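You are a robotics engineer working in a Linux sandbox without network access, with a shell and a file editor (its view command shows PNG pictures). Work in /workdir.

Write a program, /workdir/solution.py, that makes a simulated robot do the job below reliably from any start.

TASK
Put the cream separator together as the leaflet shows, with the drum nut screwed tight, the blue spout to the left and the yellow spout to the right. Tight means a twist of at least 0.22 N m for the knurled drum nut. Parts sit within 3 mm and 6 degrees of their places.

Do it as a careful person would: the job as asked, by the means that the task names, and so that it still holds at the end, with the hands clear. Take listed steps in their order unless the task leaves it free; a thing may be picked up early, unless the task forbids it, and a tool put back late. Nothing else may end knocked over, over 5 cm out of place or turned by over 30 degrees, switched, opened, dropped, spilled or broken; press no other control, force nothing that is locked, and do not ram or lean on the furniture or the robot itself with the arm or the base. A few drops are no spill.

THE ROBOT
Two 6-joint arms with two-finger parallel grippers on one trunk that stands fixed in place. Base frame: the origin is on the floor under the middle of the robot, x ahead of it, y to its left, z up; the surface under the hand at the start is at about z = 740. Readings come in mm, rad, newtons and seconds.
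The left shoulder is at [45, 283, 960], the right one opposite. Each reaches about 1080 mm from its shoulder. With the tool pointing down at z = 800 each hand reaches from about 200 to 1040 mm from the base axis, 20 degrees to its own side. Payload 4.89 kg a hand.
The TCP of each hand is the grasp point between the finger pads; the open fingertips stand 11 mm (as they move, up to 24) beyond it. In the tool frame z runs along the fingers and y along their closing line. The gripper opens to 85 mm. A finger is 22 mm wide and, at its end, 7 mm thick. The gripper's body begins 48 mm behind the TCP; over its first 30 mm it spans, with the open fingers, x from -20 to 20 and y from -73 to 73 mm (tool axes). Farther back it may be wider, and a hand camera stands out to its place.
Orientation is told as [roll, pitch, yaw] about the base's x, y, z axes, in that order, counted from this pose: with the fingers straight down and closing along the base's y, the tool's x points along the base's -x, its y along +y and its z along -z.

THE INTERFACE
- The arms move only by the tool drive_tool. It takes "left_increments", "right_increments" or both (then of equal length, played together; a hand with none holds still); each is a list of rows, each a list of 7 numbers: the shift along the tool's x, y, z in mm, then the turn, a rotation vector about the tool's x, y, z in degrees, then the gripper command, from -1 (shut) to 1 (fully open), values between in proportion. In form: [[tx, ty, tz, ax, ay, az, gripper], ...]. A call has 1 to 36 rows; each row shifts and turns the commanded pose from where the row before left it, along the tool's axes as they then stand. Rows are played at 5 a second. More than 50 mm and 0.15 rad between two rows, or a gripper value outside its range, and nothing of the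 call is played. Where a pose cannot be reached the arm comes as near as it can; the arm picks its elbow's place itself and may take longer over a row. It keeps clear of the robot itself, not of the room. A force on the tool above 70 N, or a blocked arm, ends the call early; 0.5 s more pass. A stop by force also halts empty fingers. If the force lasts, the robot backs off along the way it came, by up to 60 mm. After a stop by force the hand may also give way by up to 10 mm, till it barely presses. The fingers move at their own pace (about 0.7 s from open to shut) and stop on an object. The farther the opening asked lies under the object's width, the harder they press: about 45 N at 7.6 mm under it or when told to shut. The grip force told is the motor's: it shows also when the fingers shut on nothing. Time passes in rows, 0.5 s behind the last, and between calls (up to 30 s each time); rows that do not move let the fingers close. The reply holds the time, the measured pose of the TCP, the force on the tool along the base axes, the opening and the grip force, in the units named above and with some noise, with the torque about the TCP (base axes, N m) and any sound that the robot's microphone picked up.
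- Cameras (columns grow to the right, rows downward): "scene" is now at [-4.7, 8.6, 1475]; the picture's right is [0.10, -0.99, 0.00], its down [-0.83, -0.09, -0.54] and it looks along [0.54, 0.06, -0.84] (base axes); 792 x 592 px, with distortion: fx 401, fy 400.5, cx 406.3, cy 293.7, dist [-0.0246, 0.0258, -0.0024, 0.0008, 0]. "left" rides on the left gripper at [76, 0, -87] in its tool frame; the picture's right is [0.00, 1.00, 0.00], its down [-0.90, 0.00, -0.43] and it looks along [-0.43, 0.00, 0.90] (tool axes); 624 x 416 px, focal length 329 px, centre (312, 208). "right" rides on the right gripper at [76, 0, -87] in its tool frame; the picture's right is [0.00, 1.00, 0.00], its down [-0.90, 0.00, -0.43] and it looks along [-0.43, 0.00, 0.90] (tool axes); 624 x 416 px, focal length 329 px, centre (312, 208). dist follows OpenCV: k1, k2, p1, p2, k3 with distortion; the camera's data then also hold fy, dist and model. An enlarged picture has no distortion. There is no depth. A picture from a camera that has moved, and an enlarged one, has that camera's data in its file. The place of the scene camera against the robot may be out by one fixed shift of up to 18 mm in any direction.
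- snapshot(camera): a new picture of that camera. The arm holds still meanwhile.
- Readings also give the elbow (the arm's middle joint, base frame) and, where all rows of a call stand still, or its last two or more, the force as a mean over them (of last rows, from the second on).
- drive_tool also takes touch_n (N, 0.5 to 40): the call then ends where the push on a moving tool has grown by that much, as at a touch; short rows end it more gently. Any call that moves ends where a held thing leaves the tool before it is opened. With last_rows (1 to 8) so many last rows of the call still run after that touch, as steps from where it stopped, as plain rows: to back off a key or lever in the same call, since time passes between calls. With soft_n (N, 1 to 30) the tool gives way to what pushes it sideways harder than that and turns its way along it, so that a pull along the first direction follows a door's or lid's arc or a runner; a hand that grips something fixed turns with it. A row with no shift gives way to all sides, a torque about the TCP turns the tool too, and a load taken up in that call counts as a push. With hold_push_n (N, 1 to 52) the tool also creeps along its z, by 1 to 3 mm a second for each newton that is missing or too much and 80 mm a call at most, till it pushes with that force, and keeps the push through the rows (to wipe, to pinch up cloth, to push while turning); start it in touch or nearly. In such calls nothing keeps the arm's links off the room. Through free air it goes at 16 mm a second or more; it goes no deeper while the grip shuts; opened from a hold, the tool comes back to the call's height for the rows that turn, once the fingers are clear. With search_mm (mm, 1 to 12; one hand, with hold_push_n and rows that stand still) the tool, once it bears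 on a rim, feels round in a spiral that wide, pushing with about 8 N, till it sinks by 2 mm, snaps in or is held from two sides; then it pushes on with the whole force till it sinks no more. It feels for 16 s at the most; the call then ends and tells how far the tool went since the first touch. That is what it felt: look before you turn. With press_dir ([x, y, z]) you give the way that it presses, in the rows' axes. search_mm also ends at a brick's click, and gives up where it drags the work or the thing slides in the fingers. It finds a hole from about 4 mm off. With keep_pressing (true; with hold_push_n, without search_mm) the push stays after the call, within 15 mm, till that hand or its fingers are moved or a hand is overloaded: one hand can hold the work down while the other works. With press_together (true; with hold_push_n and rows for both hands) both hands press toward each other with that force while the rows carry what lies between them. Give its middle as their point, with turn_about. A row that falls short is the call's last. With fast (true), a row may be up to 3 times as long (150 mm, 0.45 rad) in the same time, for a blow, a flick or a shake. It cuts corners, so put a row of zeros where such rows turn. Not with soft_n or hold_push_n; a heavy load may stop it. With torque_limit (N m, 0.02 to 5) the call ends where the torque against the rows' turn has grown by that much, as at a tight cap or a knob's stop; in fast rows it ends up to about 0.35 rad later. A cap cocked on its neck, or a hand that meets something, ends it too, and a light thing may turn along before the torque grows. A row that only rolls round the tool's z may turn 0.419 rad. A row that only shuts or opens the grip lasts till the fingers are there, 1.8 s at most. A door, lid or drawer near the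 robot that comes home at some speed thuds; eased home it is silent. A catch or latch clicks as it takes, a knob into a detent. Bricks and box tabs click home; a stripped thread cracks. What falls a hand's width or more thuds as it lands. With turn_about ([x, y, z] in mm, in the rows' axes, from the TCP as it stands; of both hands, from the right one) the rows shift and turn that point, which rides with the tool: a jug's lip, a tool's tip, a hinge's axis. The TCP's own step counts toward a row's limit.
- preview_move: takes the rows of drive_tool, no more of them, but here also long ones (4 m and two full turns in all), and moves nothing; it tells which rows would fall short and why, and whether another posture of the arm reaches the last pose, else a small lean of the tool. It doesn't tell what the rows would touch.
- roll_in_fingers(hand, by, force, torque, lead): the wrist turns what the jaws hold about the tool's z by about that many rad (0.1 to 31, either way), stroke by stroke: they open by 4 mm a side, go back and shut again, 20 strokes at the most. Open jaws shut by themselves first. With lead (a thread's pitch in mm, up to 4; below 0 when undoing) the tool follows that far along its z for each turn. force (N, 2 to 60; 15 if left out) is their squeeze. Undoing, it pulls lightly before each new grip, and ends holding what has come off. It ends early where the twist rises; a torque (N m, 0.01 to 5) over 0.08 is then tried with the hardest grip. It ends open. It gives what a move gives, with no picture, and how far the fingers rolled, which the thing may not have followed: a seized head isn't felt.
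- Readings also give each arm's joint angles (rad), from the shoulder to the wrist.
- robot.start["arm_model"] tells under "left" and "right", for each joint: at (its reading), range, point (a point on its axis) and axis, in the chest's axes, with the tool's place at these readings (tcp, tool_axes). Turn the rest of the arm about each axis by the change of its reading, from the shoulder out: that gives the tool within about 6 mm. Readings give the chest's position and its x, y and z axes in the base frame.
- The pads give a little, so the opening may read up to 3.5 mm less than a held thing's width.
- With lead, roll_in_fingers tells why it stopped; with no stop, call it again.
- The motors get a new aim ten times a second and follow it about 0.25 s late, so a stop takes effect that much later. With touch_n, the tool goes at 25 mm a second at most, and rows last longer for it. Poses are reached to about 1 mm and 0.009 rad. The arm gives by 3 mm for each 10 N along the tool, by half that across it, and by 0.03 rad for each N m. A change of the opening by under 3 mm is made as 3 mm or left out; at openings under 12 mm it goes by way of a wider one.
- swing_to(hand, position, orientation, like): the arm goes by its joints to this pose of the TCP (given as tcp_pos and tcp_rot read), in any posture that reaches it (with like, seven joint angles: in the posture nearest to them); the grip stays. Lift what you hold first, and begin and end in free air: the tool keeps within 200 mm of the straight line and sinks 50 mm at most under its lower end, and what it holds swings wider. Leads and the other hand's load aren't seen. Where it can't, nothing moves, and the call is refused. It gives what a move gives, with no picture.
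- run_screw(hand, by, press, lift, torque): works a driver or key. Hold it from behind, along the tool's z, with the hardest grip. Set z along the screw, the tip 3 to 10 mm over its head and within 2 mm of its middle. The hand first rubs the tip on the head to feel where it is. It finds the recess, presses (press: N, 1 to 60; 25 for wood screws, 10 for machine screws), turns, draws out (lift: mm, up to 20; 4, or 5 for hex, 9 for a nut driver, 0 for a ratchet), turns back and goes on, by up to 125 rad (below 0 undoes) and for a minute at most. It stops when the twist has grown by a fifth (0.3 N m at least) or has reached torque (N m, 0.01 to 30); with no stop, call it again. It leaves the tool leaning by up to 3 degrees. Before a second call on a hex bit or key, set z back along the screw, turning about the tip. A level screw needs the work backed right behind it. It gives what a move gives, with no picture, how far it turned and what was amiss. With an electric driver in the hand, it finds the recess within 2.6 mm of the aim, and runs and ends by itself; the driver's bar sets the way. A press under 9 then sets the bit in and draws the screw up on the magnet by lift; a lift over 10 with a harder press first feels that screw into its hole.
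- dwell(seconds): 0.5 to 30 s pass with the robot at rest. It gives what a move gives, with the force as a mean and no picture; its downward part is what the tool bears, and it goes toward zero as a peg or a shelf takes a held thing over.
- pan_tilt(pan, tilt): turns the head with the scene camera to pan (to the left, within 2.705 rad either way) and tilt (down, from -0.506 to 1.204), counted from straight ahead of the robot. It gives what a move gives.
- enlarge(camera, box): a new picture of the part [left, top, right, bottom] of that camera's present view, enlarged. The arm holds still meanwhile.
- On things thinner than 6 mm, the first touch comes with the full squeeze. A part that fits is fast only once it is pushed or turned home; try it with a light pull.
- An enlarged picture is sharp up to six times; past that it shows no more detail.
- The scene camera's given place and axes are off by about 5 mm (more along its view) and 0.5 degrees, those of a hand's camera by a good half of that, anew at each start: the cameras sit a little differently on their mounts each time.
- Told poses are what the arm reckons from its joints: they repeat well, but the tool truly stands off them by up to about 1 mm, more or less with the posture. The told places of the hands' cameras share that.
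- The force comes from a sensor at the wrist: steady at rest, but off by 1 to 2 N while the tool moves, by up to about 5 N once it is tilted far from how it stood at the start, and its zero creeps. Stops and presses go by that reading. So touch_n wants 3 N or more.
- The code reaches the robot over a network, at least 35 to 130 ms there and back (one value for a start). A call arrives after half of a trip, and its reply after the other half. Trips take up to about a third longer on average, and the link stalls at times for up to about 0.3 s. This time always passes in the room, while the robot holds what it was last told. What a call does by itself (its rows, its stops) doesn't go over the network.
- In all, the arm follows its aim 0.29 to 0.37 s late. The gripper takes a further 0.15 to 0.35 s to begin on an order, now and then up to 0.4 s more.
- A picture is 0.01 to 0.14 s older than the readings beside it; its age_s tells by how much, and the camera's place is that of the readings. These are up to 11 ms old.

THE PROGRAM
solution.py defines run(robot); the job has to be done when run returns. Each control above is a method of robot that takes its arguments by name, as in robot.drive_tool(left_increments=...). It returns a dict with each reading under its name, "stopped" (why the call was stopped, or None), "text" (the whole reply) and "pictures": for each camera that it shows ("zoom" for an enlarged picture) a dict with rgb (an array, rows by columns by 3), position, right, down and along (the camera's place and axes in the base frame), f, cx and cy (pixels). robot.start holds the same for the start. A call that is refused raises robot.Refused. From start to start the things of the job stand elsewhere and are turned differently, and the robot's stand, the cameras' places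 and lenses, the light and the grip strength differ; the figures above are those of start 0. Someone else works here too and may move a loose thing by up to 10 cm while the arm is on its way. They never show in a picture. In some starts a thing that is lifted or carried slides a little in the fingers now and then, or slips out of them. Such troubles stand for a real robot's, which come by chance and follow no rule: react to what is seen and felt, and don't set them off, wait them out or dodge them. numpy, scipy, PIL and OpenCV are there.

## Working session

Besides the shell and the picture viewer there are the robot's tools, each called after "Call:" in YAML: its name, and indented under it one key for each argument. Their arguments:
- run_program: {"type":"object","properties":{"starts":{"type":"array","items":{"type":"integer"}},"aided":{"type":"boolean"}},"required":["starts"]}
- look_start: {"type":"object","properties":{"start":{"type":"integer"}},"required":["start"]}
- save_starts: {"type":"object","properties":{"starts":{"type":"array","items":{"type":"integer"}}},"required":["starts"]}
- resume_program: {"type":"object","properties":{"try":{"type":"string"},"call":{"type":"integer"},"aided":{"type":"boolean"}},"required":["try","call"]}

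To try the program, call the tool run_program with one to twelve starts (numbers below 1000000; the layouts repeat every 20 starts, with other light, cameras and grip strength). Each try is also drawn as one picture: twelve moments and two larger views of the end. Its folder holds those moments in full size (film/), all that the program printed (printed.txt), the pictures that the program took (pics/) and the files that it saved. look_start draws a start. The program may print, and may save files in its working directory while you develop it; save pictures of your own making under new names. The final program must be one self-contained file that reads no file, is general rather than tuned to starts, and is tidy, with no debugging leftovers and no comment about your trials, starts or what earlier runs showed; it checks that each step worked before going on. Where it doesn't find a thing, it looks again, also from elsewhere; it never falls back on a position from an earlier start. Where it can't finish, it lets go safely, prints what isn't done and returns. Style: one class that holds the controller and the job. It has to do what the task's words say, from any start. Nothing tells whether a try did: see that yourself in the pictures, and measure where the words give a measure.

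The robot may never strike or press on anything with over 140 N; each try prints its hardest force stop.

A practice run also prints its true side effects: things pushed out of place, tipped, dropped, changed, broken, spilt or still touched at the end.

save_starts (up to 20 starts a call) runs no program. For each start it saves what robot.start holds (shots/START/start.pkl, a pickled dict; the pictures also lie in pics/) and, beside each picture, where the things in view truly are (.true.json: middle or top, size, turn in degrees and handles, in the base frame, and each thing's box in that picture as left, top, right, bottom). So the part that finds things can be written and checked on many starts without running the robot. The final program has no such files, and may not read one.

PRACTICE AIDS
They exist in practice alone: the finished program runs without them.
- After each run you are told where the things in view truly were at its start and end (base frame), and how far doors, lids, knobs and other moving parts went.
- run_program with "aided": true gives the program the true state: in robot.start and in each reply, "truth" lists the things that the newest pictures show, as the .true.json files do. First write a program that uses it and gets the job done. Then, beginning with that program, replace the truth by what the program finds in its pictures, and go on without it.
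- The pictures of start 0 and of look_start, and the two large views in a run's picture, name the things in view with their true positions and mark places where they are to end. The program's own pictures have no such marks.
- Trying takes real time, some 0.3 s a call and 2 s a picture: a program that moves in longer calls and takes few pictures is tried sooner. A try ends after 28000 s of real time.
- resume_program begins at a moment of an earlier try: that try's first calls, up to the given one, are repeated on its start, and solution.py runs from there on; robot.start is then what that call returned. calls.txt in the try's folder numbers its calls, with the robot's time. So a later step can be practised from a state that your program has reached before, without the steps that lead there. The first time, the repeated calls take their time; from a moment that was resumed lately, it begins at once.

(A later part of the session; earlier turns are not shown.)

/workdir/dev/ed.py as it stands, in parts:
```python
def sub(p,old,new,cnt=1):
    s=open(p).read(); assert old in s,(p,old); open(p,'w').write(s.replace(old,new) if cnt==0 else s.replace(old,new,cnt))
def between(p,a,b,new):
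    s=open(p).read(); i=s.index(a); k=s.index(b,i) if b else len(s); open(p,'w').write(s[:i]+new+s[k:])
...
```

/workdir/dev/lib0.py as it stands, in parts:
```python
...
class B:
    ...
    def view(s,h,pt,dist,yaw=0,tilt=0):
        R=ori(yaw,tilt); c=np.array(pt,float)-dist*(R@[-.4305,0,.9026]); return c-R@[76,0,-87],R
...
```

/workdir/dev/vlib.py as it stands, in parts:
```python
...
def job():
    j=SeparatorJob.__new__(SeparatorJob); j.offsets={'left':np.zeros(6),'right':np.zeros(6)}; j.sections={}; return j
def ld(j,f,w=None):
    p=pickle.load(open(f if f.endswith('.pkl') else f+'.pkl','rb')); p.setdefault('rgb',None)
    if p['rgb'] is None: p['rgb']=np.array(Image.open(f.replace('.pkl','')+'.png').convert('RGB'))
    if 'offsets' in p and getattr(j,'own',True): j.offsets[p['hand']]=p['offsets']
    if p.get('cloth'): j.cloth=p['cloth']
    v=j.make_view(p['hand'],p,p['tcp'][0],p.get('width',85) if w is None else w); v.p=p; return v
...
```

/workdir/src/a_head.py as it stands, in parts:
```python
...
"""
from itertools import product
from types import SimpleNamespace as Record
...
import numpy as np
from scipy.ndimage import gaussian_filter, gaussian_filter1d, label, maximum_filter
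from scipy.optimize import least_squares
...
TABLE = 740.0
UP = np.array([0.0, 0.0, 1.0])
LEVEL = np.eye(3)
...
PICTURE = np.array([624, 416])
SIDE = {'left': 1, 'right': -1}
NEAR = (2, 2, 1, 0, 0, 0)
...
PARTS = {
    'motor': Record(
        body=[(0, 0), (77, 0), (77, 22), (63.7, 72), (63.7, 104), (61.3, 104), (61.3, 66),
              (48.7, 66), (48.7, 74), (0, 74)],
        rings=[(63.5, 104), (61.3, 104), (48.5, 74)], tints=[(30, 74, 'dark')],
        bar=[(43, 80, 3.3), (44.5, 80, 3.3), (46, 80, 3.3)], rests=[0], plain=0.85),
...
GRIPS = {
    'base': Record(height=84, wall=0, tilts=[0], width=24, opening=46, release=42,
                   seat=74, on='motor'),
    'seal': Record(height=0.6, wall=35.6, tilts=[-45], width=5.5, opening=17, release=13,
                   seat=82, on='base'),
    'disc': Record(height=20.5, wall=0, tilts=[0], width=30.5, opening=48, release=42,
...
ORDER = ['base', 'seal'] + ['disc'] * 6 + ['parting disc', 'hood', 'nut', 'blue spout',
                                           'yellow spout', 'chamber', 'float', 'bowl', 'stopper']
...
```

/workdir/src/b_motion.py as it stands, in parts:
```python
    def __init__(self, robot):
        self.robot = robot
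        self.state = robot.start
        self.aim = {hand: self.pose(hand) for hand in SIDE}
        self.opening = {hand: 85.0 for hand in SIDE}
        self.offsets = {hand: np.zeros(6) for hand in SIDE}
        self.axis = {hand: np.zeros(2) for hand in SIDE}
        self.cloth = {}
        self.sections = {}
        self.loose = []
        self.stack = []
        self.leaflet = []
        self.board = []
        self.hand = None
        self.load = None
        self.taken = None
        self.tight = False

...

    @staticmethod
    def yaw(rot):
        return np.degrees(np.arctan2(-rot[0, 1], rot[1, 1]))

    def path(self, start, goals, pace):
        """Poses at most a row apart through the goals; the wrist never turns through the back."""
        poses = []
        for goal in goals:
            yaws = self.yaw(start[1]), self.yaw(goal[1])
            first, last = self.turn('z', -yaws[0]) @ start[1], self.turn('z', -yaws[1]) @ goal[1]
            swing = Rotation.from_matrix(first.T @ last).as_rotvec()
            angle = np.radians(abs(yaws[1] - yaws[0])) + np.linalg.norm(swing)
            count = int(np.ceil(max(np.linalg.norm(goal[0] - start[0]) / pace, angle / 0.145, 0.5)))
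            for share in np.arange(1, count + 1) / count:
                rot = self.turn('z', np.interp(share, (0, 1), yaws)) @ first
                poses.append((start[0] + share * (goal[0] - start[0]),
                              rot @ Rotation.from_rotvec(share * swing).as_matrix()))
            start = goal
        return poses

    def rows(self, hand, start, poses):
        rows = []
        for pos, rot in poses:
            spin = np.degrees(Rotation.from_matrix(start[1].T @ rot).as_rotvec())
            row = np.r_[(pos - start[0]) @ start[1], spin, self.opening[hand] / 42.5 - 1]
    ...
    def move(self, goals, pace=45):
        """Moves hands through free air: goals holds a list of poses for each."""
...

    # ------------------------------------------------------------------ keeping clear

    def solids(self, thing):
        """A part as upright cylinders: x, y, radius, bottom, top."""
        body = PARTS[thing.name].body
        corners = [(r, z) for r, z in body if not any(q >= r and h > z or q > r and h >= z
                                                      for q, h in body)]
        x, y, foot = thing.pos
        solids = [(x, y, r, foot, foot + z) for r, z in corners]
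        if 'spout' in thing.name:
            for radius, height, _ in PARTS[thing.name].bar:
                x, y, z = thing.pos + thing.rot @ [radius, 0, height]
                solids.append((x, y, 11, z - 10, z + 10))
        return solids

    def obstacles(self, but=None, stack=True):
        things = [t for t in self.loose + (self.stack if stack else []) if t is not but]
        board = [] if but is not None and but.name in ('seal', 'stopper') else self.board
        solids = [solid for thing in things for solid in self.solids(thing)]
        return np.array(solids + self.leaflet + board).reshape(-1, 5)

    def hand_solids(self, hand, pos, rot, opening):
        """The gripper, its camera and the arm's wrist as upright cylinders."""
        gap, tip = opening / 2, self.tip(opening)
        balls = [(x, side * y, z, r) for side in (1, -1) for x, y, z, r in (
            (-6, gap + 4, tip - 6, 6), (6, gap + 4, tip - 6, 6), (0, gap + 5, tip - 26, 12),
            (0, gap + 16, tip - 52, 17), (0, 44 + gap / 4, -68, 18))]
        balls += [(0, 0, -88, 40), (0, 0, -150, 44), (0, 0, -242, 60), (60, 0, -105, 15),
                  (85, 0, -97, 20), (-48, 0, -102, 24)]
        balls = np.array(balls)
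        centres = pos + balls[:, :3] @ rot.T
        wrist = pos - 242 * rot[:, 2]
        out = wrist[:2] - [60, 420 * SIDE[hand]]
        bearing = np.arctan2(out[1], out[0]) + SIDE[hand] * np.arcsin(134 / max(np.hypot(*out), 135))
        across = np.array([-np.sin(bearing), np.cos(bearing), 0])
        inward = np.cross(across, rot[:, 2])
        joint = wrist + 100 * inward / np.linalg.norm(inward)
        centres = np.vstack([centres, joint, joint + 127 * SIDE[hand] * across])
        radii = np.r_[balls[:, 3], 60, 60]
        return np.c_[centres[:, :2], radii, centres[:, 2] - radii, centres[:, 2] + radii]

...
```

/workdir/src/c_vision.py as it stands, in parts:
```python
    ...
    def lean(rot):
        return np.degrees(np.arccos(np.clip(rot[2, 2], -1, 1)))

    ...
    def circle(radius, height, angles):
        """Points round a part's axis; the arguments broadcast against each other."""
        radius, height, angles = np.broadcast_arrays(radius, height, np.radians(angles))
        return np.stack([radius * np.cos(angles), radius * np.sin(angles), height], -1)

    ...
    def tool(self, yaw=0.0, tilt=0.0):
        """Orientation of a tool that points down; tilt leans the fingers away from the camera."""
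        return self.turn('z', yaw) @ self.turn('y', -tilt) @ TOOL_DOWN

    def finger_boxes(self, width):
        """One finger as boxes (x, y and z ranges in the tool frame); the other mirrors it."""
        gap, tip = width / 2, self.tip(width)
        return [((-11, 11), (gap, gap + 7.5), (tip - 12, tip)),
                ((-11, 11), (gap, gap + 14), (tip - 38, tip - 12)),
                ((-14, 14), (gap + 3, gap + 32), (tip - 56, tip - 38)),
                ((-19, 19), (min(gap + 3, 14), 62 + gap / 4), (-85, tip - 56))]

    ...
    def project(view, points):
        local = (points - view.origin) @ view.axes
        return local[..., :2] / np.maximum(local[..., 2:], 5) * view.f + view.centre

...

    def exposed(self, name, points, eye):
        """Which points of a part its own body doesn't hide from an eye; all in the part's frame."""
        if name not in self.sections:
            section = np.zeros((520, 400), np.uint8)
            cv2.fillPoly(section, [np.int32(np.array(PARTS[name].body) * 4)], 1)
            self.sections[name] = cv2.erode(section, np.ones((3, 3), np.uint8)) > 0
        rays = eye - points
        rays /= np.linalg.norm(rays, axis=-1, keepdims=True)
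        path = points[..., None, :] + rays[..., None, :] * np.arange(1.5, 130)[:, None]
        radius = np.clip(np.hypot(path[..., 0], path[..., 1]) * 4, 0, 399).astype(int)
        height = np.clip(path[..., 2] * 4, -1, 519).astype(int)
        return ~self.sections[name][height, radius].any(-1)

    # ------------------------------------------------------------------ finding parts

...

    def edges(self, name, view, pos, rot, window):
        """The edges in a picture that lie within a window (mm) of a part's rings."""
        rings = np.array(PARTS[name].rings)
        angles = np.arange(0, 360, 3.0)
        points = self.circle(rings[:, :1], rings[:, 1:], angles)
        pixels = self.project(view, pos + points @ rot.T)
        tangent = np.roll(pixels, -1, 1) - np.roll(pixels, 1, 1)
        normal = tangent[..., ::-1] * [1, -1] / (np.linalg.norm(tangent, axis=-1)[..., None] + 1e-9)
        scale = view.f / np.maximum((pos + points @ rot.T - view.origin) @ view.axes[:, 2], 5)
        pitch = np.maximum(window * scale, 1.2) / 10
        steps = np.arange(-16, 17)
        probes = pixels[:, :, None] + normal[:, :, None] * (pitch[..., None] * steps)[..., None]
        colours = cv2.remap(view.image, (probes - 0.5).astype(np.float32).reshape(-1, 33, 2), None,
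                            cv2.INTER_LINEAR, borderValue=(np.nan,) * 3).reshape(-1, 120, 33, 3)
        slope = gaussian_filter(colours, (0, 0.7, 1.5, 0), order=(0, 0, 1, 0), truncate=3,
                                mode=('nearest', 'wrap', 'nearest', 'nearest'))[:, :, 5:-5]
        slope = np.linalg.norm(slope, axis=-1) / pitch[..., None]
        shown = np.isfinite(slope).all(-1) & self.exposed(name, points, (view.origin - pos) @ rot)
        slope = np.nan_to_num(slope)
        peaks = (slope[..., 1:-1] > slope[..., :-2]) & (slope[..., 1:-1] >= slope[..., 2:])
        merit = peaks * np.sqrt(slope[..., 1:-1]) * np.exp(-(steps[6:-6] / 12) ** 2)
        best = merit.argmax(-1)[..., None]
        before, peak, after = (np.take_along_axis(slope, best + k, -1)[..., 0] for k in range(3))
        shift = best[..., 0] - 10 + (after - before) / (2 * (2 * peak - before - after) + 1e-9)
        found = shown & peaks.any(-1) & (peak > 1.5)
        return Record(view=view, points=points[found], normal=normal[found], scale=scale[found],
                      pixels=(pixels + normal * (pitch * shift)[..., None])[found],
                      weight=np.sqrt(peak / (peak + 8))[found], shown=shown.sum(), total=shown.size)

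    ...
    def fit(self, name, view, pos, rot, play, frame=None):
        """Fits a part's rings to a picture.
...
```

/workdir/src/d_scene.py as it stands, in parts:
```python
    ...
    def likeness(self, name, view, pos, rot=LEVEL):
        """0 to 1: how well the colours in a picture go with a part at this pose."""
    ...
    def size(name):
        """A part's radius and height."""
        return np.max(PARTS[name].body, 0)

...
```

```bash
cd /workdir && sed -n 285,445p src/e_job.py; cat dev/vlib.py dev/drop.py dev/ed.py; ls runs dev; nproc; free -g
```

```text
    def clasp(self, hand, thing, way):
        """Goes down on a part and grips it; comes back up if it isn't between the fingers."""
        poses = self.approach(thing, way)
        pos, rot = poses[-1]
        self.move({hand: poses[1:3]}, 30)
        touched = self.feel(hand, pos, rot, gentle=6)
        if self.pose(hand)[0][2] < pos[2] + 2.5:
            if touched:
                self.move({hand: [(self.aim[hand][0] + 0.7 * UP, rot)]})
            held = self.in_tool(thing, self.pose(hand))
            if self.gauge(hand, held, NEAR).match > 0.35:
                self.grip(hand, 0)
                if self.holds(hand, thing.name):
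                    held.pos[1] = self.in_tool(thing, (pos, rot)).pos[1]
                    self.load = held
                    return True
                self.grip(hand, GRIPS[thing.name].opening)
        self.move({hand: poses[2::-1]}, 30)
        return False

    def gauge(self, hand, held, *plays):
        """A part's pose in the tool frame from a picture, by the first play that explains it."""
        view = self.look_at(hand, self.carried(held, self.pose(hand)), 8)
        thing = self.carried(held, view.tool)
        tips = view.tool[0] + self.tip(GRIPS[held.name].width) * view.tool[1][:, 2], view.tool[1]
        best = None
        for play in plays:
            seen = self.fit(held.name, view, thing.pos, thing.rot, play, tips)
            best = seen if best is None or seen.match > best.match + 0.08 else best
            if best.match > 0.7:
                break
        return Record(**vars(self.in_tool(best, view.tool)), match=best.match)

    def lower(self, hand):
        """Carries the held part over the separator and feels it down onto its seat."""
        name = self.load.name
        firm = (1.5, 1, 1.5, 2.5, 2.5, 2) if GRIPS[name].wall else (1, 0.6, 1, 0, 0, 0)
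        rise = self.top() + 16 - self.seats(name)[0].pos[2]
        release = next(self.releases(hand, self.load, self.yaw(self.aim[hand][1])), None)
        if release is None:
            raise RuntimeError(f'there is no room to seat the {name}')
        pos, rot = release
        self.move({hand: self.route(hand, self.aim[hand], (pos + rise * UP, rot), self.load)}, 35)
        for _ in range(3):
            held = self.gauge(hand, self.load, firm, np.add(firm, (2, 0, 3, 1, 4, 0)))
            if not self.holds(hand, name) or held.match < 0.3:
                raise RuntimeError(f'the {name} has slipped')
            self.load = held
            pos, rot = min((self.holding_at(held, seat) for seat in self.seats(name)),
                           key=lambda pose: abs(self.yaw(pose[1]) - self.yaw(rot)))
            self.move({hand: [(pos + (rise - 8) * UP, rot)]})
            # The palm meets the spindle before the lowest discs are down; they slide the rest.
            end = max(pos[2], self.top() - 48) if name == 'disc' else pos[2]
            touched = self.feel(hand, np.r_[pos[:2], end - 7], rot, gentle=16,
                                soft_n=2.5 + self.lean(rot @ TOOL_DOWN) / 8)
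            spare = {'seal': 7, 'nut': NUT_TRAVEL + 2}.get(name, 3)
            if not self.holds(hand, name) or touched and self.pose(hand)[0][2] < end + spare:
                return
            self.move({hand: [(pos + rise * UP, rot)]}, 15)
        raise RuntimeError(f'the {name} does not go onto its seat')

    def tighten(self, hand):
        """Screws the nut down until it resists with the torque asked."""
        for _ in range(4):
            stopped = self.call('roll_in_fingers', hand=hand, by=9.0, force=15, torque=NUT_TORQUE,
                                lead=2.0)['stopped']
            self.aim[hand] = self.pose(hand)
            if stopped:
                break
        self.tight = 'torque asked' in (stopped or '')

    def let_go(self, hand, name):
        """Opens the fingers and draws them straight up."""
        self.load = None
        self.grip(hand, GRIPS[name].release)
        pos, rot = self.aim[hand]
        height = max(self.top(), self.seats(name)[0].pos[2] + self.size(name)[1]) + 40
        rising = self.path(self.aim[hand], [(pos + 10 * UP, rot)], 5)
        self.move({hand: rising + [(np.r_[pos[:2], max(height, pos[2] + 20)], rot)]}, 25)

    def put_back(self, hand):
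        """Sets the held part down where it was taken from."""
        thing, way = self.taken
        poses = self.approach(thing, way)
        rot = poses[-1][1]
        pos = thing.pos - rot @ self.load.pos
        down = self.escape((pos + 6 * UP, rot), way, 25)[::-1]
        self.move({hand: self.route(hand, self.aim[hand], down[0], self.load) + down[1:]}, 25)
        self.feel(hand, pos - 6 * UP, rot, gentle=20)
        self.load = None
        self.grip(hand, GRIPS[thing.name].opening)
        self.move({hand: poses[2::-1]}, 20)

    def empty_hand(self):
        """Ends a grip safely, wherever it stands."""
        if self.load:
            hand, name = self.hand, self.load.name
            if self.holds(hand, name):
                try:
                    return self.put_back(hand)
                except RuntimeError:
                    if self.load and self.holds(hand, name):
                        pos, rot = self.aim[hand]
                        self.feel(hand, np.r_[pos[:2], TABLE], rot)
            self.let_go(hand, name)

    # ------------------------------------------------------------------ checking

    def inspect(self, hand, name, yaw):
        """A part's pose in the separator from a picture taken above it, and if it is seated."""
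        seat = self.seats(name)[0]
        radius, height = self.size(name)
        above = max(self.top(), seat.pos[2] + height) + 40 + 1.1 * radius
        self.travel(hand, np.r_[seat.pos[:2], above], self.tool(yaw), 85)
        view = self.look_at(hand, seat, 12)
        seen = self.fit(name, view, seat.pos, seat.rot, (1.5, 1.5, 1.5, 1.5, 1.5, 0))
        if seen.match < 0.5:
            astray = self.fit(name, view, seat.pos + 4 * UP, seat.rot, (4, 4, 5, 4, 4, 0))
            seen = astray if astray.match > seen.match + 0.1 else seen
        askew = 0
        if PARTS[name].bar:
            rot = self.aligned(seen, view)
            seen.rot = seen.rot if rot is None else rot
            askew = 90 if rot is None else self.between(rot, seat.rot, 180 if name == 'base' else 360)
        off, seen.off = seen.pos - seat.pos, seen.pos[:2] - self.axis[hand]
        seen.seated = (seen.match > 0.35 and np.hypot(*off[:2]) < (5 if name == 'float' else 2.7)
                       and abs(off[2]) < 2.7 and askew < 3.5 and (name != 'nut' or self.tight)
                       and self.lean(seen.rot) < (1.5 if name == 'seal' else 3.5))
        return seen

    def verify(self, name):
        """Looks for a part on its seat, also from other sides. Gives its best sighting."""
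        first = 0 if 'spout' in name else np.clip(self.yaw(self.aim[self.hand][1]), -45, 45)
        sightings = []
        for yaw in (first, first + 70, first - 70):
            sightings.append(self.inspect(self.hand, name, yaw))
            if sightings[-1].seated:
                break
        return max(sightings, key=lambda seen: (seen.seated, seen.match))

    # ------------------------------------------------------------------ the job

    def face_motor(self):
        """Turns the motor's label to the front, pushing its lugs round with open fingers."""
        hand, motor = self.hand, self.stack[0]
        for _ in range(5):
            facing = self.heading(motor.rot)
            angle = self.wrap(-90 - facing)
            if abs(angle) < 3.5:
                return
            sense = np.sign(angle)
            sweep = angle + 17 * sense
            first = self.wrap(facing + 90 - 35 * sense + sweep / 2, 180) - sweep / 2
            pos = motor.pos + (GRIPS['base'].seat + 0.7 + self.tip(73)) * UP
            self.travel(hand, pos + 50 * UP, self.tool(first), 73)
            self.feel(hand, pos, self.tool(first), gentle=8)
            view = self.look(hand)
            there = self.fit('motor', view, motor.pos, LEVEL, (1.5, 1.5, 1, 0, 0, 0)).match > 0.3
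            if there and self.pose(hand)[0][2] < pos[2] + 3:
                pos = np.r_[pos[:2], self.aim[hand][0][2]]
                yaws = np.r_[np.linspace(first, first + sweep, int(abs(sweep) / 5) + 2),
import pickle,numpy as np,cv2,time,glob,json
from PIL import Image
np.set_printoptions(suppress=True,precision=2,linewidth=170)
src=open('/workdir/src/a_head.py').read()+open('/workdir/src/c_vision.py').read()
import os
if os.path.exists('/workdir/src/d_scene.py'): src+=open('/workdir/src/d_scene.py').read()
exec(src)
def job():
    j=SeparatorJob.__new__(SeparatorJob); j.offsets={'left':np.zeros(6),'right':np.zeros(6)}; j.sections={}; return j
def ld(j,f,w=None):
    p=pickle.load(open(f if f.endswith('.pkl') else f+'.pkl','rb')); p.setdefault('rgb',None)
    if p['rgb'] is None: p['rgb']=np.array(Image.open(f.replace('.pkl','')+'.png').convert('RGB'))
    if 'offsets' in p and getattr(j,'own',True): j.offsets[p['hand']]=p['offsets']
    if p.get('cloth'): j.cloth=p['cloth']
    v=j.make_view(p['hand'],p,p['tcp'][0],p.get('width',85) if w is None else w); v.p=p; return v
def draw(j,v,things,out=None,k=1):
    im=np.nan_to_num(v.image,nan=120).astype(np.uint8); im=(im*.5+v.p['rgb']*.5).astype(np.uint8) if hasattr(v,'p') else im
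    im=cv2.resize(im,None,fx=k,fy=k,interpolation=cv2.INTER_CUBIC)
    for t in things:
        rings=np.array(PARTS[t.name].rings); P=j.circle(rings[:,:1],rings[:,1:],np.arange(0,360,5.))
        ok=j.exposed(t.name,P,(v.origin-t.pos)@t.rot)
        for u in j.project(v,t.pos+P[ok]@t.rot.T)*k:
            if 0<=u[0]<im.shape[1] and 0<=u[1]<im.shape[0]: im[int(u[1]),int(u[0])]=(255,0,255)
    if out: Image.fromarray(im).save(out)
    return im
def sheet(ims,cols=3,out='/workdir/t.png'):
    ims=list(ims); h=max(i.shape[0] for i in ims); w=max(i.shape[1] for i in ims)
    ims=[np.pad(i,((0,h-i.shape[0]),(0,w-i.shape[1]),(0,0))) for i in ims]
    while len(ims)%cols: ims.append(ims[0]*0)
    Image.fromarray(np.vstack([np.hstack(ims[i:i+cols]) for i in range(0,len(ims),cols)])).save(out)

def run(robot):
    job=Traced(robot)
    job.take_stock(job.find_motor()); job.save_state()
    for g in GRIPS.values(): g.on='motor'
    job.releases=lambda hand,held,yaw: iter([(job.stack[0].pos+300*UP,job.tool())])
    rng=np.random.default_rng(int(job.stack[0].pos[0]))
    for name in ['bowl','yellow spout','hood','disc','disc','disc','disc','parting disc','nut','seal','float','stopper']:
        thing=None
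        for h in ((50,120,220) if name not in('disc','parting disc') else (100,200)):
            try:
                if thing is not None: keep=[t for t in job.loose if t.name==name and t is not thing]; job.loose=[t for t in job.loose if not any(t is k for k in keep)]
                else: keep=[]
                job.take(name); job.loose+=keep
                hand=job.hand; thing=job.taken[0]; pos,rot=job.aim[hand]
                ob=job.obstacles(); best=None
                for _ in range(300):
                    p=thing.pos[:2]+rng.uniform(-130,130,2)
                    if not(360<p[0]<640 and abs(p[1])<560): continue
                    g=(np.hypot(*(ob[:,:2]-p).T)-ob[:,2]).min()
                    if best is None or g>best[0]: best=g,p
                a=rng.uniform(0,6.28); d=np.array([np.cos(a),np.sin(a),0])
                end=np.r_[best[1],TABLE+h]-rot@job.load.pos
                job.move({hand:job.route(hand,job.aim[hand],(end-60*d,rot),job.load)},35)
                moving=job.clearance(hand,[(end+k*d,rot) for k in(-60,-30,0,30)],60,job.obstacles(),job.load)>8
                if moving:
                    poses=[(end+k*d,rot) for k in(-60,-30,0,30)]
                    rows=job.rows(hand,job.aim[hand],poses)
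                    for r in rows: r[6]=(GRIPS[name].width+14)/42.5-1
                    job.call('drive_tool',**{hand+'_increments':rows}); job.aim[hand]=job.pose(hand)
                job.load=None; job.grip(hand,GRIPS[name].width+14)
                job.call('dwell',seconds=2)
                job.travel(hand,np.r_[best[1]+[0,0],1060],job.tool(0,-20),85)
                job.look(hand)
                c=[t for t in job.truth if _NM.get(t['name'])==name and not any(np.hypot(*(np.array(t['centre'][:2])-k.pos[:2]))<12 for k in job.loose if k.name==name)]
                if not c: print(name,h,'not seen'); break
                t=c[0]; print(name,h,'M' if moving else 'S','free%.0f'%best[0],'went %.0f'%np.hypot(*(t['centre'][:2]-best[1])),'z',t['centre'][2],'tilt',t['tilt'])
                R=job.turn('z',t['yaw']); P=np.array(t['centre'])-R@[29*('spout' in name),0,job.size(name)[1]/2]
                thing=Record(name=name,pos=P,rot=R,match=1); 
                if t['tilt']>3 or abs(P[2]-740)>3:
                    job.board.append((*t['centre'][:2],job.size(name).max()*.8,740,t['centre'][2]*2-740)); break
                job.loose.append(thing)
            except RuntimeError as e:
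                print(name,h,'ERR',e); job.loose+=[k for k in keep if not any(k is t for t in job.loose)]; job.empty_hand(); break
    job.survey(0)
def sub(p,old,new,cnt=1):
    s=open(p).read(); assert old in s,(p,old); open(p,'w').write(s.replace(old,new) if cnt==0 else s.replace(old,new,cnt))
def between(p,a,b,new):
    s=open(p).read(); i=s.index(a); k=s.index(b,i) if b else len(s); open(p,'w').write(s[:i]+new+s[k:])
A,B,C,D,E=('/workdir/src/'+f for f in('a_head.py','b_motion.py','c_vision.py','d_scene.py','e_job.py'))
T='/workdir/dev/trace.py'
dev:
build.sh
cal0.pkl
cal1.pkl
drop.py
e1.py
e2.py
e3.py
e4.py
e5.py
e6.py
e7.py
e8.py
ed.py
geo.py
lib0.py
mont.py
refine.py
t1.py
t10.py
t11.py
t12.py
t2.py
t20.py
t21.py
t3.py
t4.py
t5.py
t6.py
t7.py
t8.py
t9.py
trace.py
vlib.py

runs:
001_start0
003_start0
004_start0
005_start0
006_start0
007_start0
008_start0
009_start0
010_start0
011_start2
011_start8
012_start102
012_start107
012_start108
013_start108
014_start0
015_start0
016_start0
017_start0
018_start0
018_start2
018_start7
019_start1
019_start3
019_start4
019_start5
019_start6
019_start8
020_start1
021_start0
021_start5
022_start0
022_start5
2
               total        used        free      shared  buff/cache   available
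Mem:               3           0           3           0           0           3
Swap:              0           0           0
```

```bash
cd /workdir/runs/022_start0 && ls | grep -c png; ls | grep -E "^v0(8[5-9]|9)" | tr '\n' ' '; cat ../../dev/mont.py; python3 ../../dev/mont.py 3 624 v087*.png v088*.png v089*.png v090*.png v092*.png v094*.png
```

```text
95
v085_locate_stopper.pkl v085_locate_stopper.png v086_gauge_stopper.pkl v086_gauge_stopper.png v087_survey_.pkl v087_survey_.png v088_survey_.pkl v088_survey_.png v089_survey_.pkl v089_survey_.png v090_survey_.pkl v090_survey_.png v091_survey_.pkl v091_survey_.png v092_survey_.pkl v092_survey_.png v093_survey_.pkl v093_survey_.png v094_survey_.pkl v094_survey_.png import sys
from PIL import Image, ImageDraw
def mont(files,out='/workdir/t.png',cols=3,w=624):
    ims=[Image.open(f).convert('RGB') for f in files]
    h=int(w*ims[0].size[1]/ims[0].size[0])
    W=Image.new('RGB',(w*cols,h*((len(ims)+cols-1)//cols)))
    for i,m in enumerate(ims):
        m=m.resize((w,h),Image.LANCZOS); ImageDraw.Draw(m).text((3,3),files[i].split('/')[-1],fill=(255,255,0))
        W.paste(m,((i%cols)*w,(i//cols)*h))
    W.save(out)
if __name__=='__main__':
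    mont(sys.argv[3:],cols=int(sys.argv[1]),w=int(sys.argv[2]))
```

View /workdir/t.png

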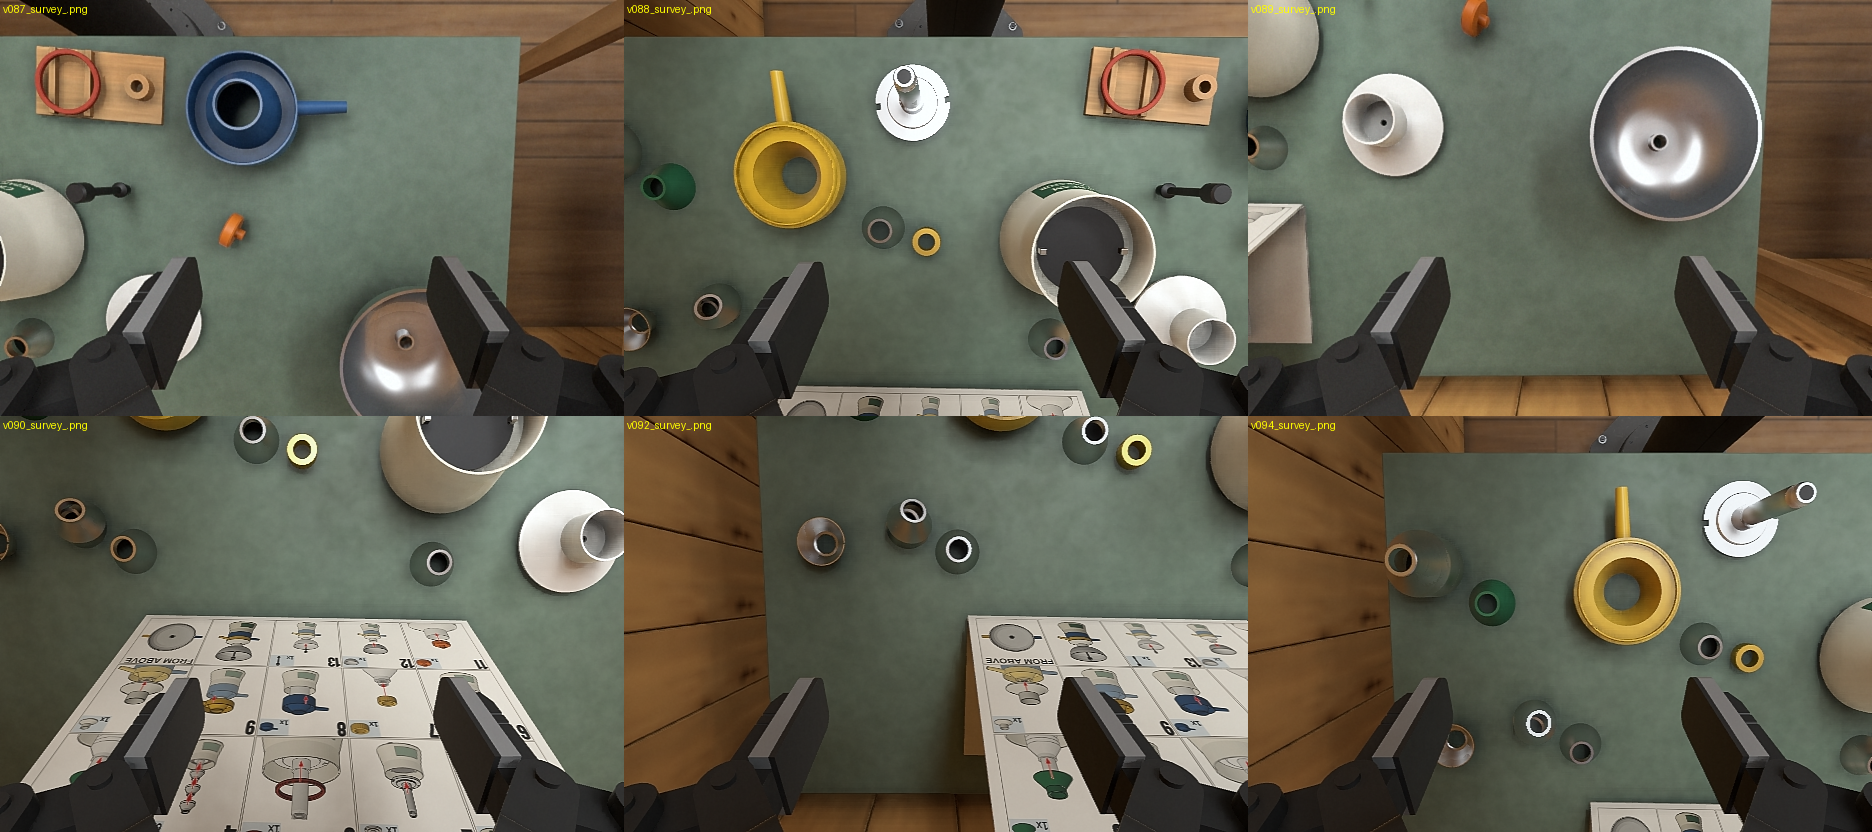

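```bash
cd /workdir && cp -r src src_v1
cat > /tmp/e.py <<'E'
import sys; sys.path.insert(0,'dev')
from ed import *
between(B,"    # ------------------------------------------------------------------ keeping clear",None,'''    # ------------------------------------------------------------------ keeping clear

    @cache
    def hand_balls(self, opening):
        """The gripper and its camera as balls (x, y, z, radius) in the tool frame."""
        balls = [(0, 0, -88, 40), (0, 0, -150, 44), (0, 0, -242, 60), (60, 0, -105, 15),
                 (85, 0, -97, 20), (-48, 0, -102, 24)]
        for box in self.finger_boxes(opening):
            radius = np.diff(box).min() / 2
            lines = [np.linspace(low + radius, high - radius, round((high - low) / radius / 1.4))
                     for low, high in box]
            finger = [(*p, radius) for p in product(*lines)] + [(*p, 0) for p in product(*box)]
            balls += [(x, side * y, z, r) for x, y, z, r in finger for side in (1, -1)]
        return np.array(balls)

    @cache
    def part_balls(self, name):
        """A part's surface as balls in its own frame."""
        body = np.array(PARTS[name].body)
        outline = np.vstack([np.linspace(a, b, int(np.linalg.norm(b - a) / 15) + 1, endpoint=False)
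                             for a, b in zip(body, np.roll(body, -1, 0))])
        points = np.vstack([self.circle(r, z, np.linspace(0, 360, 4 * int(r / 9 + 2) + 1))
                            for r, z in outline])
        tube = [(r, 0, z, half) for r, z, half in PARTS[name].bar if 'spout' in name]
        return np.vstack([np.c_[points, np.zeros(len(points))], *tube])

    @staticmethod
    def placed(balls, pos, rot):
        return np.c_[pos + balls[:, :3] @ rot.T, balls[:, 3]]

    @staticmethod
    def arm(hand, pos, rot):
        """The wrist and forearm as balls, and how far (mm) the arm is from its limits of reach."""
        side, wrist = SIDE[hand], pos - 242 * rot[:, 2]
        shoulder = SHOULDER * [1, side, 1]
        out = (wrist - shoulder)[:2]
        bearing = np.arctan2(out[1], out[0]) + side * np.arcsin(134 / max(np.hypot(*out), 135))
        across = np.array([-np.sin(bearing), np.cos(bearing), 0])
        inward = np.cross(across, rot[:, 2])
        joint = wrist + 100 * inward / np.linalg.norm(inward)
        heel = joint + 127 * side * across
        span = np.linalg.norm(heel - shoulder)
        bend = np.arccos(np.clip((FOREARM ** 2 + span ** 2 - UPPER_ARM ** 2) / (2 * FOREARM * span),
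                                 -1, 1))
        forearm = Rotation.from_rotvec(bend * across).apply((shoulder - heel) / span)
        balls = [(*joint, 60), (*heel, 60), (*heel + 100 * forearm, 45), (*heel + 190 * forearm, 45)]
        return np.array(balls), min(span - 155, UPPER_ARM + FOREARM - span - 5)

    def sweep(self, hand, poses, opening, held=None):
        """The balls of a hand, its arm and what it holds at each pose."""
        own = self.hand_balls(round(opening))
        if held is not None:
            own = np.vstack([own, self.placed(self.part_balls(held.name), held.pos, held.rot)])
        return np.array([np.vstack([self.placed(own, *pose), self.arm(hand, *pose)[0]])
                         for pose in poses])

    def distance(self, thing, points):
        """How far points are from a part."""
        local = (points - thing.pos) @ thing.rot
        gaps = self.outside(thing.name, local)
        if 'spout' in thing.name:
            radii, heights, _ = np.transpose(PARTS[thing.name].bar)
            along = np.clip(local[..., 0], 60, 115)
            tube = np.stack([along, 0 * along, np.interp(along, radii, heights)], -1)
            gaps = np.minimum(gaps, np.linalg.norm(local - tube, axis=-1) - 9)
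        return gaps

    def gaps(self, balls, things, board=True):
        """For each set of balls the least gap to the things, the leaflet and the drying board."""
        points = balls[..., :3]
        x, y, z = np.moveaxis(points - TABLE * UP, -1, 0)
        gaps = [np.full(x.shape, 500.0)] + [self.distance(thing, points) for thing in things]
        if self.leaflet:
            front, right, left = self.leaflet
            gaps.append(np.max([0.96 * (front - 10 - x) + 0.27 * z, right - y, y - left, z - 270], 0))
        if board:
            gaps += [np.maximum(np.hypot(x - u, y - v) - 52, z - 18) for u, v in self.board]
        return (np.min(gaps, 0) - balls[..., 3]).min(-1)

    @staticmethod
    def over_table(balls):
        return (balls[..., 2] - balls[..., 3]).min(-1) - TABLE

    def clearance(self, hand, poses, opening, things, board=True):
        """The least gap of a hand at these poses to things, walls and the limits of its reach.

        Only the fingers may come close to the table.
        """
        balls = self.sweep(hand, poses, opening)
        if self.over_table(balls).min() < 0.3:
            return -1
        x, y, _, radius = balls.T
        _, back, right, left = self.edges_of_table
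        walls = np.min([back + 20 - x, y - right + WALL_GAP, left + WALL_GAP - y], 0) - radius
        return min(self.gaps(balls, things, board).min(), walls.min(),
                   self.over_table(balls[balls[..., 3] > 12]),
                   *(self.arm(hand, *pose)[1] for pose in poses))

    @staticmethod
    def carried(held, pose):
        """Where a part that is held (its pose in the tool frame) is at a pose of the tool."""
        return Record(name=held.name, pos=pose[0] + pose[1] @ held.pos, rot=pose[1] @ held.rot)

    @staticmethod
    def in_tool(thing, pose):
        pos, rot = pose
        return Record(name=thing.name, pos=(thing.pos - pos) @ rot, rot=rot.T @ thing.rot)

    def route(self, hand, goal):
        """A way over everything to a pose; a part is carried no higher than it has to be."""
        start, held = self.aim[hand], self.load if hand == self.hand else None
        level = (min if held else max)(start[0][2], goal[0][2])
        ends = [(np.r_[pos[:2], level], rot) for pos, rot in (start, goal)]
        poses = ends[:1] + self.path(ends[0], ends[1:], 30)
        opening = self.state[hand + '_width']
        balls = self.sweep(hand, poses, opening if held else max(opening, self.opening[hand]), held)
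        rises = np.zeros(len(poses))
        rises[[0, -1]] = np.maximum([start[0][2] - level, goal[0][2] - level], 0)
        for _ in range(40):
            raised = balls + rises[:, None, None] * [0, 0, 1, 0]
            tight = np.minimum(self.gaps(raised, self.stack + self.loose),
                               self.over_table(raised)) < 14
            if not tight.any():
                break
            rises[tight] += 10
            needed = np.maximum(rises, maximum_filter(rises * tight, 3))
            rises = np.minimum(np.maximum.accumulate(needed),
                               np.maximum.accumulate(needed[::-1])[::-1])
        corners = np.r_[True, np.diff(rises, 2) != 0, True]
        return [(pos + rise * UP, rot) for (pos, rot), rise, corner in zip(poses, rises, corners)
                if corner] + [goal]

    def travel(self, hand, pos, rot, opening=None):
        if opening is not None:
            self.opening[hand] = opening
        self.move({hand: self.route(hand, (pos, rot))}, 35 if self.load else 45)

    def park(self, hand):
        pos = np.array([430.0, 370 * SIDE[hand], 1100])
        if np.linalg.norm(self.aim[hand][0] - pos) > 20:
            self.travel(hand, pos, self.tool(), 85)

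    def use(self, hand):
        """Takes the other hand out of the way."""
        self.park('right' if hand == 'left' else 'left')
        self.hand = hand
''')
sub(B,"""        self.sections = {}
        self.loose = []
        self.stack = []
        self.leaflet = []
        self.board = []
        self.hand = None
        self.load = None
        self.taken = None
""","""        self.edges_of_table = 240, 940, -490, 790
        self.leaflet = None
        self.board = []
        self.loose = []
        self.stack = []
        self.mistaken = []
        self.hand = None
        self.hold = None
        self.load = None
""")
sub(A,"from itertools import product","from functools import cache\nfrom itertools import product")
sub(A,"from scipy.ndimage import gaussian_filter, gaussian_filter1d, label, maximum_filter","from scipy.ndimage import (distance_transform_edt, gaussian_filter, gaussian_filter1d, label,\n                           maximum_filter)")
sub(A,"SIDE = {","SHOULDER = np.array([60.0, 420.0, 960.0])\nUPPER_ARM = 425\nFOREARM = 392\nWALL_GAP = 95\nSIDE = {")
between(C,"    def exposed(","    # ------------------------------------------------------------------ finding parts",'''    @staticmethod
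    @cache
    def field(name):
        """The signed distance from a part's half section, at 4 cells a mm from 60 mm below it."""
        section = np.zeros((960, 620), np.uint8)
        cv2.fillPoly(section, [np.int32((np.array(PARTS[name].body) + [0, 60]) * 4)], 1)
        return np.float32(distance_transform_edt(1 - section) - distance_transform_edt(section)) / 4

    def outside(self, name, points):
        """How far points in a part's frame lie outside its body."""
        radius, height = np.hypot(points[..., 0], points[..., 1]), points[..., 2] + 60
        column, row = np.minimum(radius, 154), np.clip(height, 0, 239)
        return (self.field(name)[(row * 4).astype(int), (column * 4).astype(int)]
                + np.hypot(radius - column, height - row))

    def exposed(self, name, points, eye):
        """Which points of a part its own body doesn't hide from an eye; all in the part's frame."""
        rays = eye - points
        rays /= np.linalg.norm(rays, axis=-1, keepdims=True)
        steps = np.arange(1.5, min(2 * self.size(name).max(), 130), dtype=np.float32)[:, None]
        path = np.float32(points[..., None, :]) + np.float32(rays[..., None, :]) * steps
        return self.outside(name, path).min(-1) > -0.4

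''')
E
python3 /tmp/e.py; python3 -V; cat dev/t9.py; sed -n 1,40p dev/t21.py
```

```text
Python 3.13.15
from t7 import *
import sys
ims=[]
for s in map(int,sys.argv[1:]):
    j=job(); D=f'/workdir/runs/012_start{s}/'; t0=time.time()
    V=[ld(j,D+f'sv_{h}{i}') for h in('left','right') for i in range(4)]; T=truth(V)
    j.cloth={h:j.table_colour([v for v in V if v.hand==h]) for h in SIDE}
    m=j.identify(V,['motor'],[])[0]; print(s,j.cloth,m.pos,[t for t in T if t[0]=='motor'],time.time()-t0)
    C=[]
    for h in SIDE:
        c=[ld(j,D+f'cal_{h}{i}') for i in (2,1,0,5)]; j.offsets[h],pos,r=j.calibrate(c,m.pos); print(h,j.offsets[h],pos,round(r,2))
        m.pos=pos; m.rot=LEVEL; a=[j.aligned(m,ld(j,D+f'cal_{h}{i}')) for i in range(7)]; print('  lugs',[None if x is None else round(float(j.wrap(j.heading(x),180)),1) for x in a]); C+=c
    for v in V: j.mount(v,j.offsets[v.hand])
    m.rot=a[0]; print('label',j.heading(j.label_side(m,V+C)))
    F=j.identify(V,ORDER,[m]); print(time.time()-t0)
    for f in F:
        e=min([(np.linalg.norm(f.pos[:2]-c),n,y) for n,c,y in T]); print((f.name,round(float(f.match),2),round(float(e[0]),1))+((f.pos[:2].round().tolist(),) if e[1]!=f.name or e[0]>5 else ())+((round(j.heading(f.rot)),e[2]) if 'spout' in f.name else ()),end=' ')
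    print(len(F))
    L=np.array(j.trace_leaflet(V,F+[m])); print(L[::5,:2].T)
    for v in (V[2],V[6],V[5]):
        im=draw(j,v,F+[m])
        for x,y,r,b,t in L:
            u=j.project(v,np.array([x,y,t])); cv2.circle(im,(int(u[0]),int(u[1])),2,(255,0,0),-1)
        ims.append(im)
sheet(ims,3)
import sys; sys.path.insert(0,'dev')
from vlib import *
j=job(); ims=[]
for run in sys.argv[1:]:
    vs=[ld(j,f) for f in sorted(glob.glob(f'runs/{run}/v00*survey*.pkl'))[:8]]
    for z in (0,740):
        xs,ys=np.arange(1100,-100,-4.),np.arange(1100,-1100,-4.)
        plane=np.stack(np.broadcast_arrays(xs[:,None],ys[None],float(z)),-1)
        a=[j.sample(v,plane) for v in vs]
        im=np.nan_to_num(a[7]); 
        for k in (5,1,0,2): im=np.where(im.sum(-1,keepdims=True)==0,np.nan_to_num(a[k]),im)
        im=im.astype(np.uint8).copy()
        for y in range(-1000,1001,100):
            c=int((1100-y)/4); cv2.line(im,(c,0),(c,12 if y%500 else 25),(255,255,0),1)
        for x in range(0,1001,100):
            c=int((1100-x)/4); cv2.line(im,(0,c),(12 if x%500 else 25,c),(255,255,0),1)
        ims.append(im)
sheet(ims,2)
```

```bash
cd /workdir && cat > /tmp/e.py <<'E'
import sys; sys.path.insert(0,'dev')
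from ed import *
between(B,"        rises = np.zeros(len(poses))","    def travel(",'''        rises = np.zeros(len(poses))
        for _ in range(40):
            raised = balls + rises[:, None, None] * [0, 0, 1, 0]
            gaps = np.minimum(self.gaps(raised, self.stack + self.loose), self.over_table(raised))
            if gaps.min() > 14:
                break
            rises = self.hill(np.maximum(rises, maximum_filter((rises + 10) * (gaps <= 14), 3)))
        rises[[0, -1]] = np.maximum(rises[[0, -1]], [start[0][2] - level, goal[0][2] - level])
        rises = self.hill(rises)
        corners = np.r_[True, np.diff(rises, 2) != 0, True]
        return [(pos + rise * UP, rot) for (pos, rot), rise, corner in zip(poses, rises, corners)
                if corner] + [goal]

    @staticmethod
    def hill(heights):
        """A profile with its dips filled."""
        return np.minimum(np.maximum.accumulate(heights), np.maximum.accumulate(heights[::-1])[::-1])

''')
between(C,"    def edges(","        scale = view.f / np.maximum((pos + points",'''    def outline(self, name, eye, whole):
        """The curves of a part that show as edges: points, tangents and which of them an eye sees.

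        These are the rings of an upright part, or else (whole) all its corners and both flanks.
        """
        body = np.array(PARTS[name].body)
        rings = body[body[:, 0] > 0] if whole else np.array(PARTS[name].rings)
        angles = np.arange(0, 360, 3.0)
        points = self.circle(rings[:, :1], rings[:, 1:], angles)
        tangents = self.circle(1, 0 * rings[:, 1:], angles + 90)
        real = np.ones(points.shape[:2], bool)
        if whole:
            sides = np.roll(body, -1, 0) - body
            lengths = np.linalg.norm(sides, axis=1) * (sides[:, 1] > 0)
            ends = np.r_[0, np.cumsum(lengths)]
            marks = (np.arange(120) + 0.5) / 120 * ends[-1]
            side = np.searchsorted(ends, marks) - 1
            radius, height = (body[side] + sides[side] * ((marks - ends[side]) / lengths[side])[:, None]).T
            slope = sides[side, 0] / sides[side, 1]
            cosine = (radius + slope * (eye[2] - height)) / np.hypot(*eye[:2])
            angles = np.degrees(np.arctan2(eye[1], eye[0]) + [[1], [-1]] * np.arccos(cosine.clip(-1, 1)))
            points = np.vstack([points, self.circle(radius, height, angles)])
            tangents = np.vstack([tangents, self.circle(slope, 1, angles)])
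            real = np.vstack([real, [abs(cosine) < 1] * 2])
        return points, tangents, real & self.exposed(name, points, eye)

    def edges(self, name, view, pos, rot, window, whole=False):
        """The edges in a picture that lie within a window (mm) of a part's outline."""
        points, tangents, shown = self.outline(name, (view.origin - pos) @ rot, whole)
        pixels = self.project(view, pos + points @ rot.T)
        tangent = self.project(view, pos + (points + 0.01 * tangents) @ rot.T) - pixels
        normal = tangent[..., ::-1] * [1, -1] / (np.linalg.norm(tangent, axis=-1)[..., None] + 1e-9)
''')
sub(C,"shown = np.isfinite(slope).all(-1) & self.exposed(name, points, (view.origin - pos) @ rot)","shown &= np.isfinite(slope).all(-1)")
E
python3 /tmp/e.py; cat > dev/t22.py <<'E'
# match of inspect pictures: positives, and negatives (picture of the previous step)
import sys; sys.path.insert(0,'dev')
from vlib import *
j=job(); R={}
for run in sys.argv[1:]:
    fs=sorted(glob.glob(f'runs/{run}/v*_inspect_*.pkl'))
    for f in fs:
        v=ld(j,f); st=[Record(**t) for t in v.p['stack']]; k=len(st)-1
        if k>=len(ORDER): continue
        ax=st[-1].pos[:2]
        def seat(i):
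            n=ORDER[i]; return np.r_[ax,TABLE+GRIPS[n].seat+(8*(i-2) if n=='disc' else 0)]
        out=[]
        for i in (k-1,k,k+1):
            if not 0<=i<len(ORDER): continue
            s=j.fit(ORDER[i],v,seat(i),LEVEL,(1.5,1.5,1.5,1.5,1.5,0)); off=s.pos-seat(i)
            ok=np.hypot(*off[:2])<2.7 and abs(off[2])<2.7 and j.lean(s.rot)<3.5
            R.setdefault((i,i-k),[]).append(f"{s.match:.2f}{'' if ok else 'x'}/{j.likeness(ORDER[i],v,s.pos,s.rot):.1f}")
for i,n in enumerate(ORDER):
    print(n,'\n  there  ',*R.get((i,0),[]),'\n  not yet',*R.get((i,1),[]),*(('\n  covered',*R.get((i,-1),[])) if n=='disc' else ()))
E
time python3 dev/t22.py 018_start0 018_start2 018_start7 019_start5 019_start3
```

```text
base 
  there   1.06/1.0 1.11/1.0 1.09/1.0 1.17/1.0 1.10/1.0 
  not yet
seal 
  there   0.68/1.0 0.74/1.0 0.72/1.0 0.71/1.0 0.68/0.9 
  not yet 0.22x/0.2 0.37/0.2 0.42x/0.2 0.35x/0.2 0.31x/0.2
disc 
  there   0.70/0.1 0.77/0.1 0.77/0.1 0.80/0.1 0.80/0.1 
  not yet 0.32/1.0 0.40/1.0 0.37/1.0 0.40/1.0 0.37/1.0 
  covered 0.48/0.8 0.46/0.9 0.46x/0.7 0.45x/0.9 0.45x/0.8
disc 
  there   0.67/0.9 0.71/0.9 0.70/0.9 0.68/0.9 0.68/0.9 
  not yet 0.54/0.1 0.54/0.1 0.53/0.1 0.56/0.1 0.53/0.1 
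  covered 0.42x/1.0 0.45/1.0 0.43/1.0 0.39/1.0 0.40x/1.0
disc 
  there   0.66/1.0 0.72/1.0 0.68/1.0 0.68/1.0 0.65/1.0 
  not yet 0.48/0.9 0.52/0.9 0.52/0.9 0.52/0.9 0.52/0.9 
  covered 0.40x/1.0 0.43x/1.0 0.38x/1.0 0.35x/1.0 0.35x/1.0
disc 
  there   0.66/1.0 0.69/1.0 0.67/1.0 0.67/1.0 0.64/1.0 
  not yet 0.42/1.0 0.54/1.0 0.49/1.0 0.50/1.0 0.44/1.0 
  covered 0.42/1.0 0.44x/1.0 0.40/1.0 0.44/1.0 0.39x/1.0
disc 
  there   0.65/1.0 0.65/1.0 0.64/1.0 0.65/1.0 0.66/1.0 
  not yet 0.48/1.0 0.50/1.0 0.43/1.0 0.51/1.0 0.42/1.0 
  covered 0.37/1.0 0.42x/1.0 0.44/1.0 0.45/1.0 0.39x/1.0
disc 
  there   0.64/1.0 0.69/1.0 0.69/1.0 0.68/1.0 0.63/1.0 
  not yet 0.39/1.0 0.45/1.0 0.40/1.0 0.40/1.0 0.42/1.0 
  covered 0.23/0.2 0.31/0.2 0.34/0.2 0.27/0.3 0.25/0.3
parting disc 
  there   0.60/0.8 0.69/0.5 0.68/0.8 0.60/0.6 0.61/0.6 
  not yet 0.26/0.1 0.33/0.1 0.35/0.1 0.33/0.1 0.29/0.1
hood 
  there   1.08/1.0 1.07/1.0 1.02/1.0 1.06/1.0 1.05/1.0 
  not yet 0.47/0.5 0.49/0.6 0.55/0.6 0.48/0.6 0.45/0.8
nut 
  there   0.78/1.0 0.88/1.0 0.78/1.0 0.83/1.0 0.80/1.0 
  not yet 0.32/0.9 0.36/0.8 0.39/0.8 0.34/0.9 0.35/0.9
blue spout 
  there   0.90/1.0 0.79/1.0 0.93/1.0 0.87/1.0 0.87/1.0 
  not yet 0.09/0.1 0.17/0.1 0.21/0.1 0.15/0.1 0.14/0.1
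yellow spout 
  there   1.10/1.0 1.11/1.0 1.06/1.0 1.12/1.0 1.11/1.0 
  not yet 0.33/0.0 0.32/0.0 0.42/0.0 0.34/0.0 0.33/0.0
chamber 
  there   0.97/1.0 0.92/1.0 1.04/1.0 0.97/1.0 0.99/1.0 
  not yet 0.61/0.0 0.64/0.0 0.63/0.0 0.69/0.0 0.64/0.0
float 
  there   0.74/0.9 0.69/0.9 0.76/0.7 0.75/0.7 0.22/0.2 0.18/0.2 0.16/0.2 0.22/0.2 0.18/0.2 0.14/0.2 0.19/0.2 0.17/0.2 0.15/0.2 0.19/0.2 0.18/0.2 0.15/0.2 0.21/0.2 0.17/0.2 0.16/0.2 
  not yet 0.40/0.2 0.41/0.2 0.43/0.2 0.37/0.2 0.44/0.2
bowl 
  there   1.05/1.0 0.94/1.0 1.06/1.0 1.09/1.0 
  not yet 0.19/0.0 0.21/0.0 0.22/0.0 0.20/0.0 0.17/0.0 0.09/0.0 0.10/0.0 0.16/0.0 0.08/0.0 0.10/0.0 0.16/0.0 0.09/0.0 0.09/0.0 0.14/0.0 0.08/0.0 0.08/0.0 0.16/0.0 0.08/0.0 0.10/0.0
stopper 
  there   1.51/0.9 1.38/1.0 1.62/1.0 1.48/1.0 
  not yet 1.12/0.4 1.02/0.3 1.14/0.3 1.06/0.3
real	1m12.911s
user	1m12.823s
sys	0m0.156s
```

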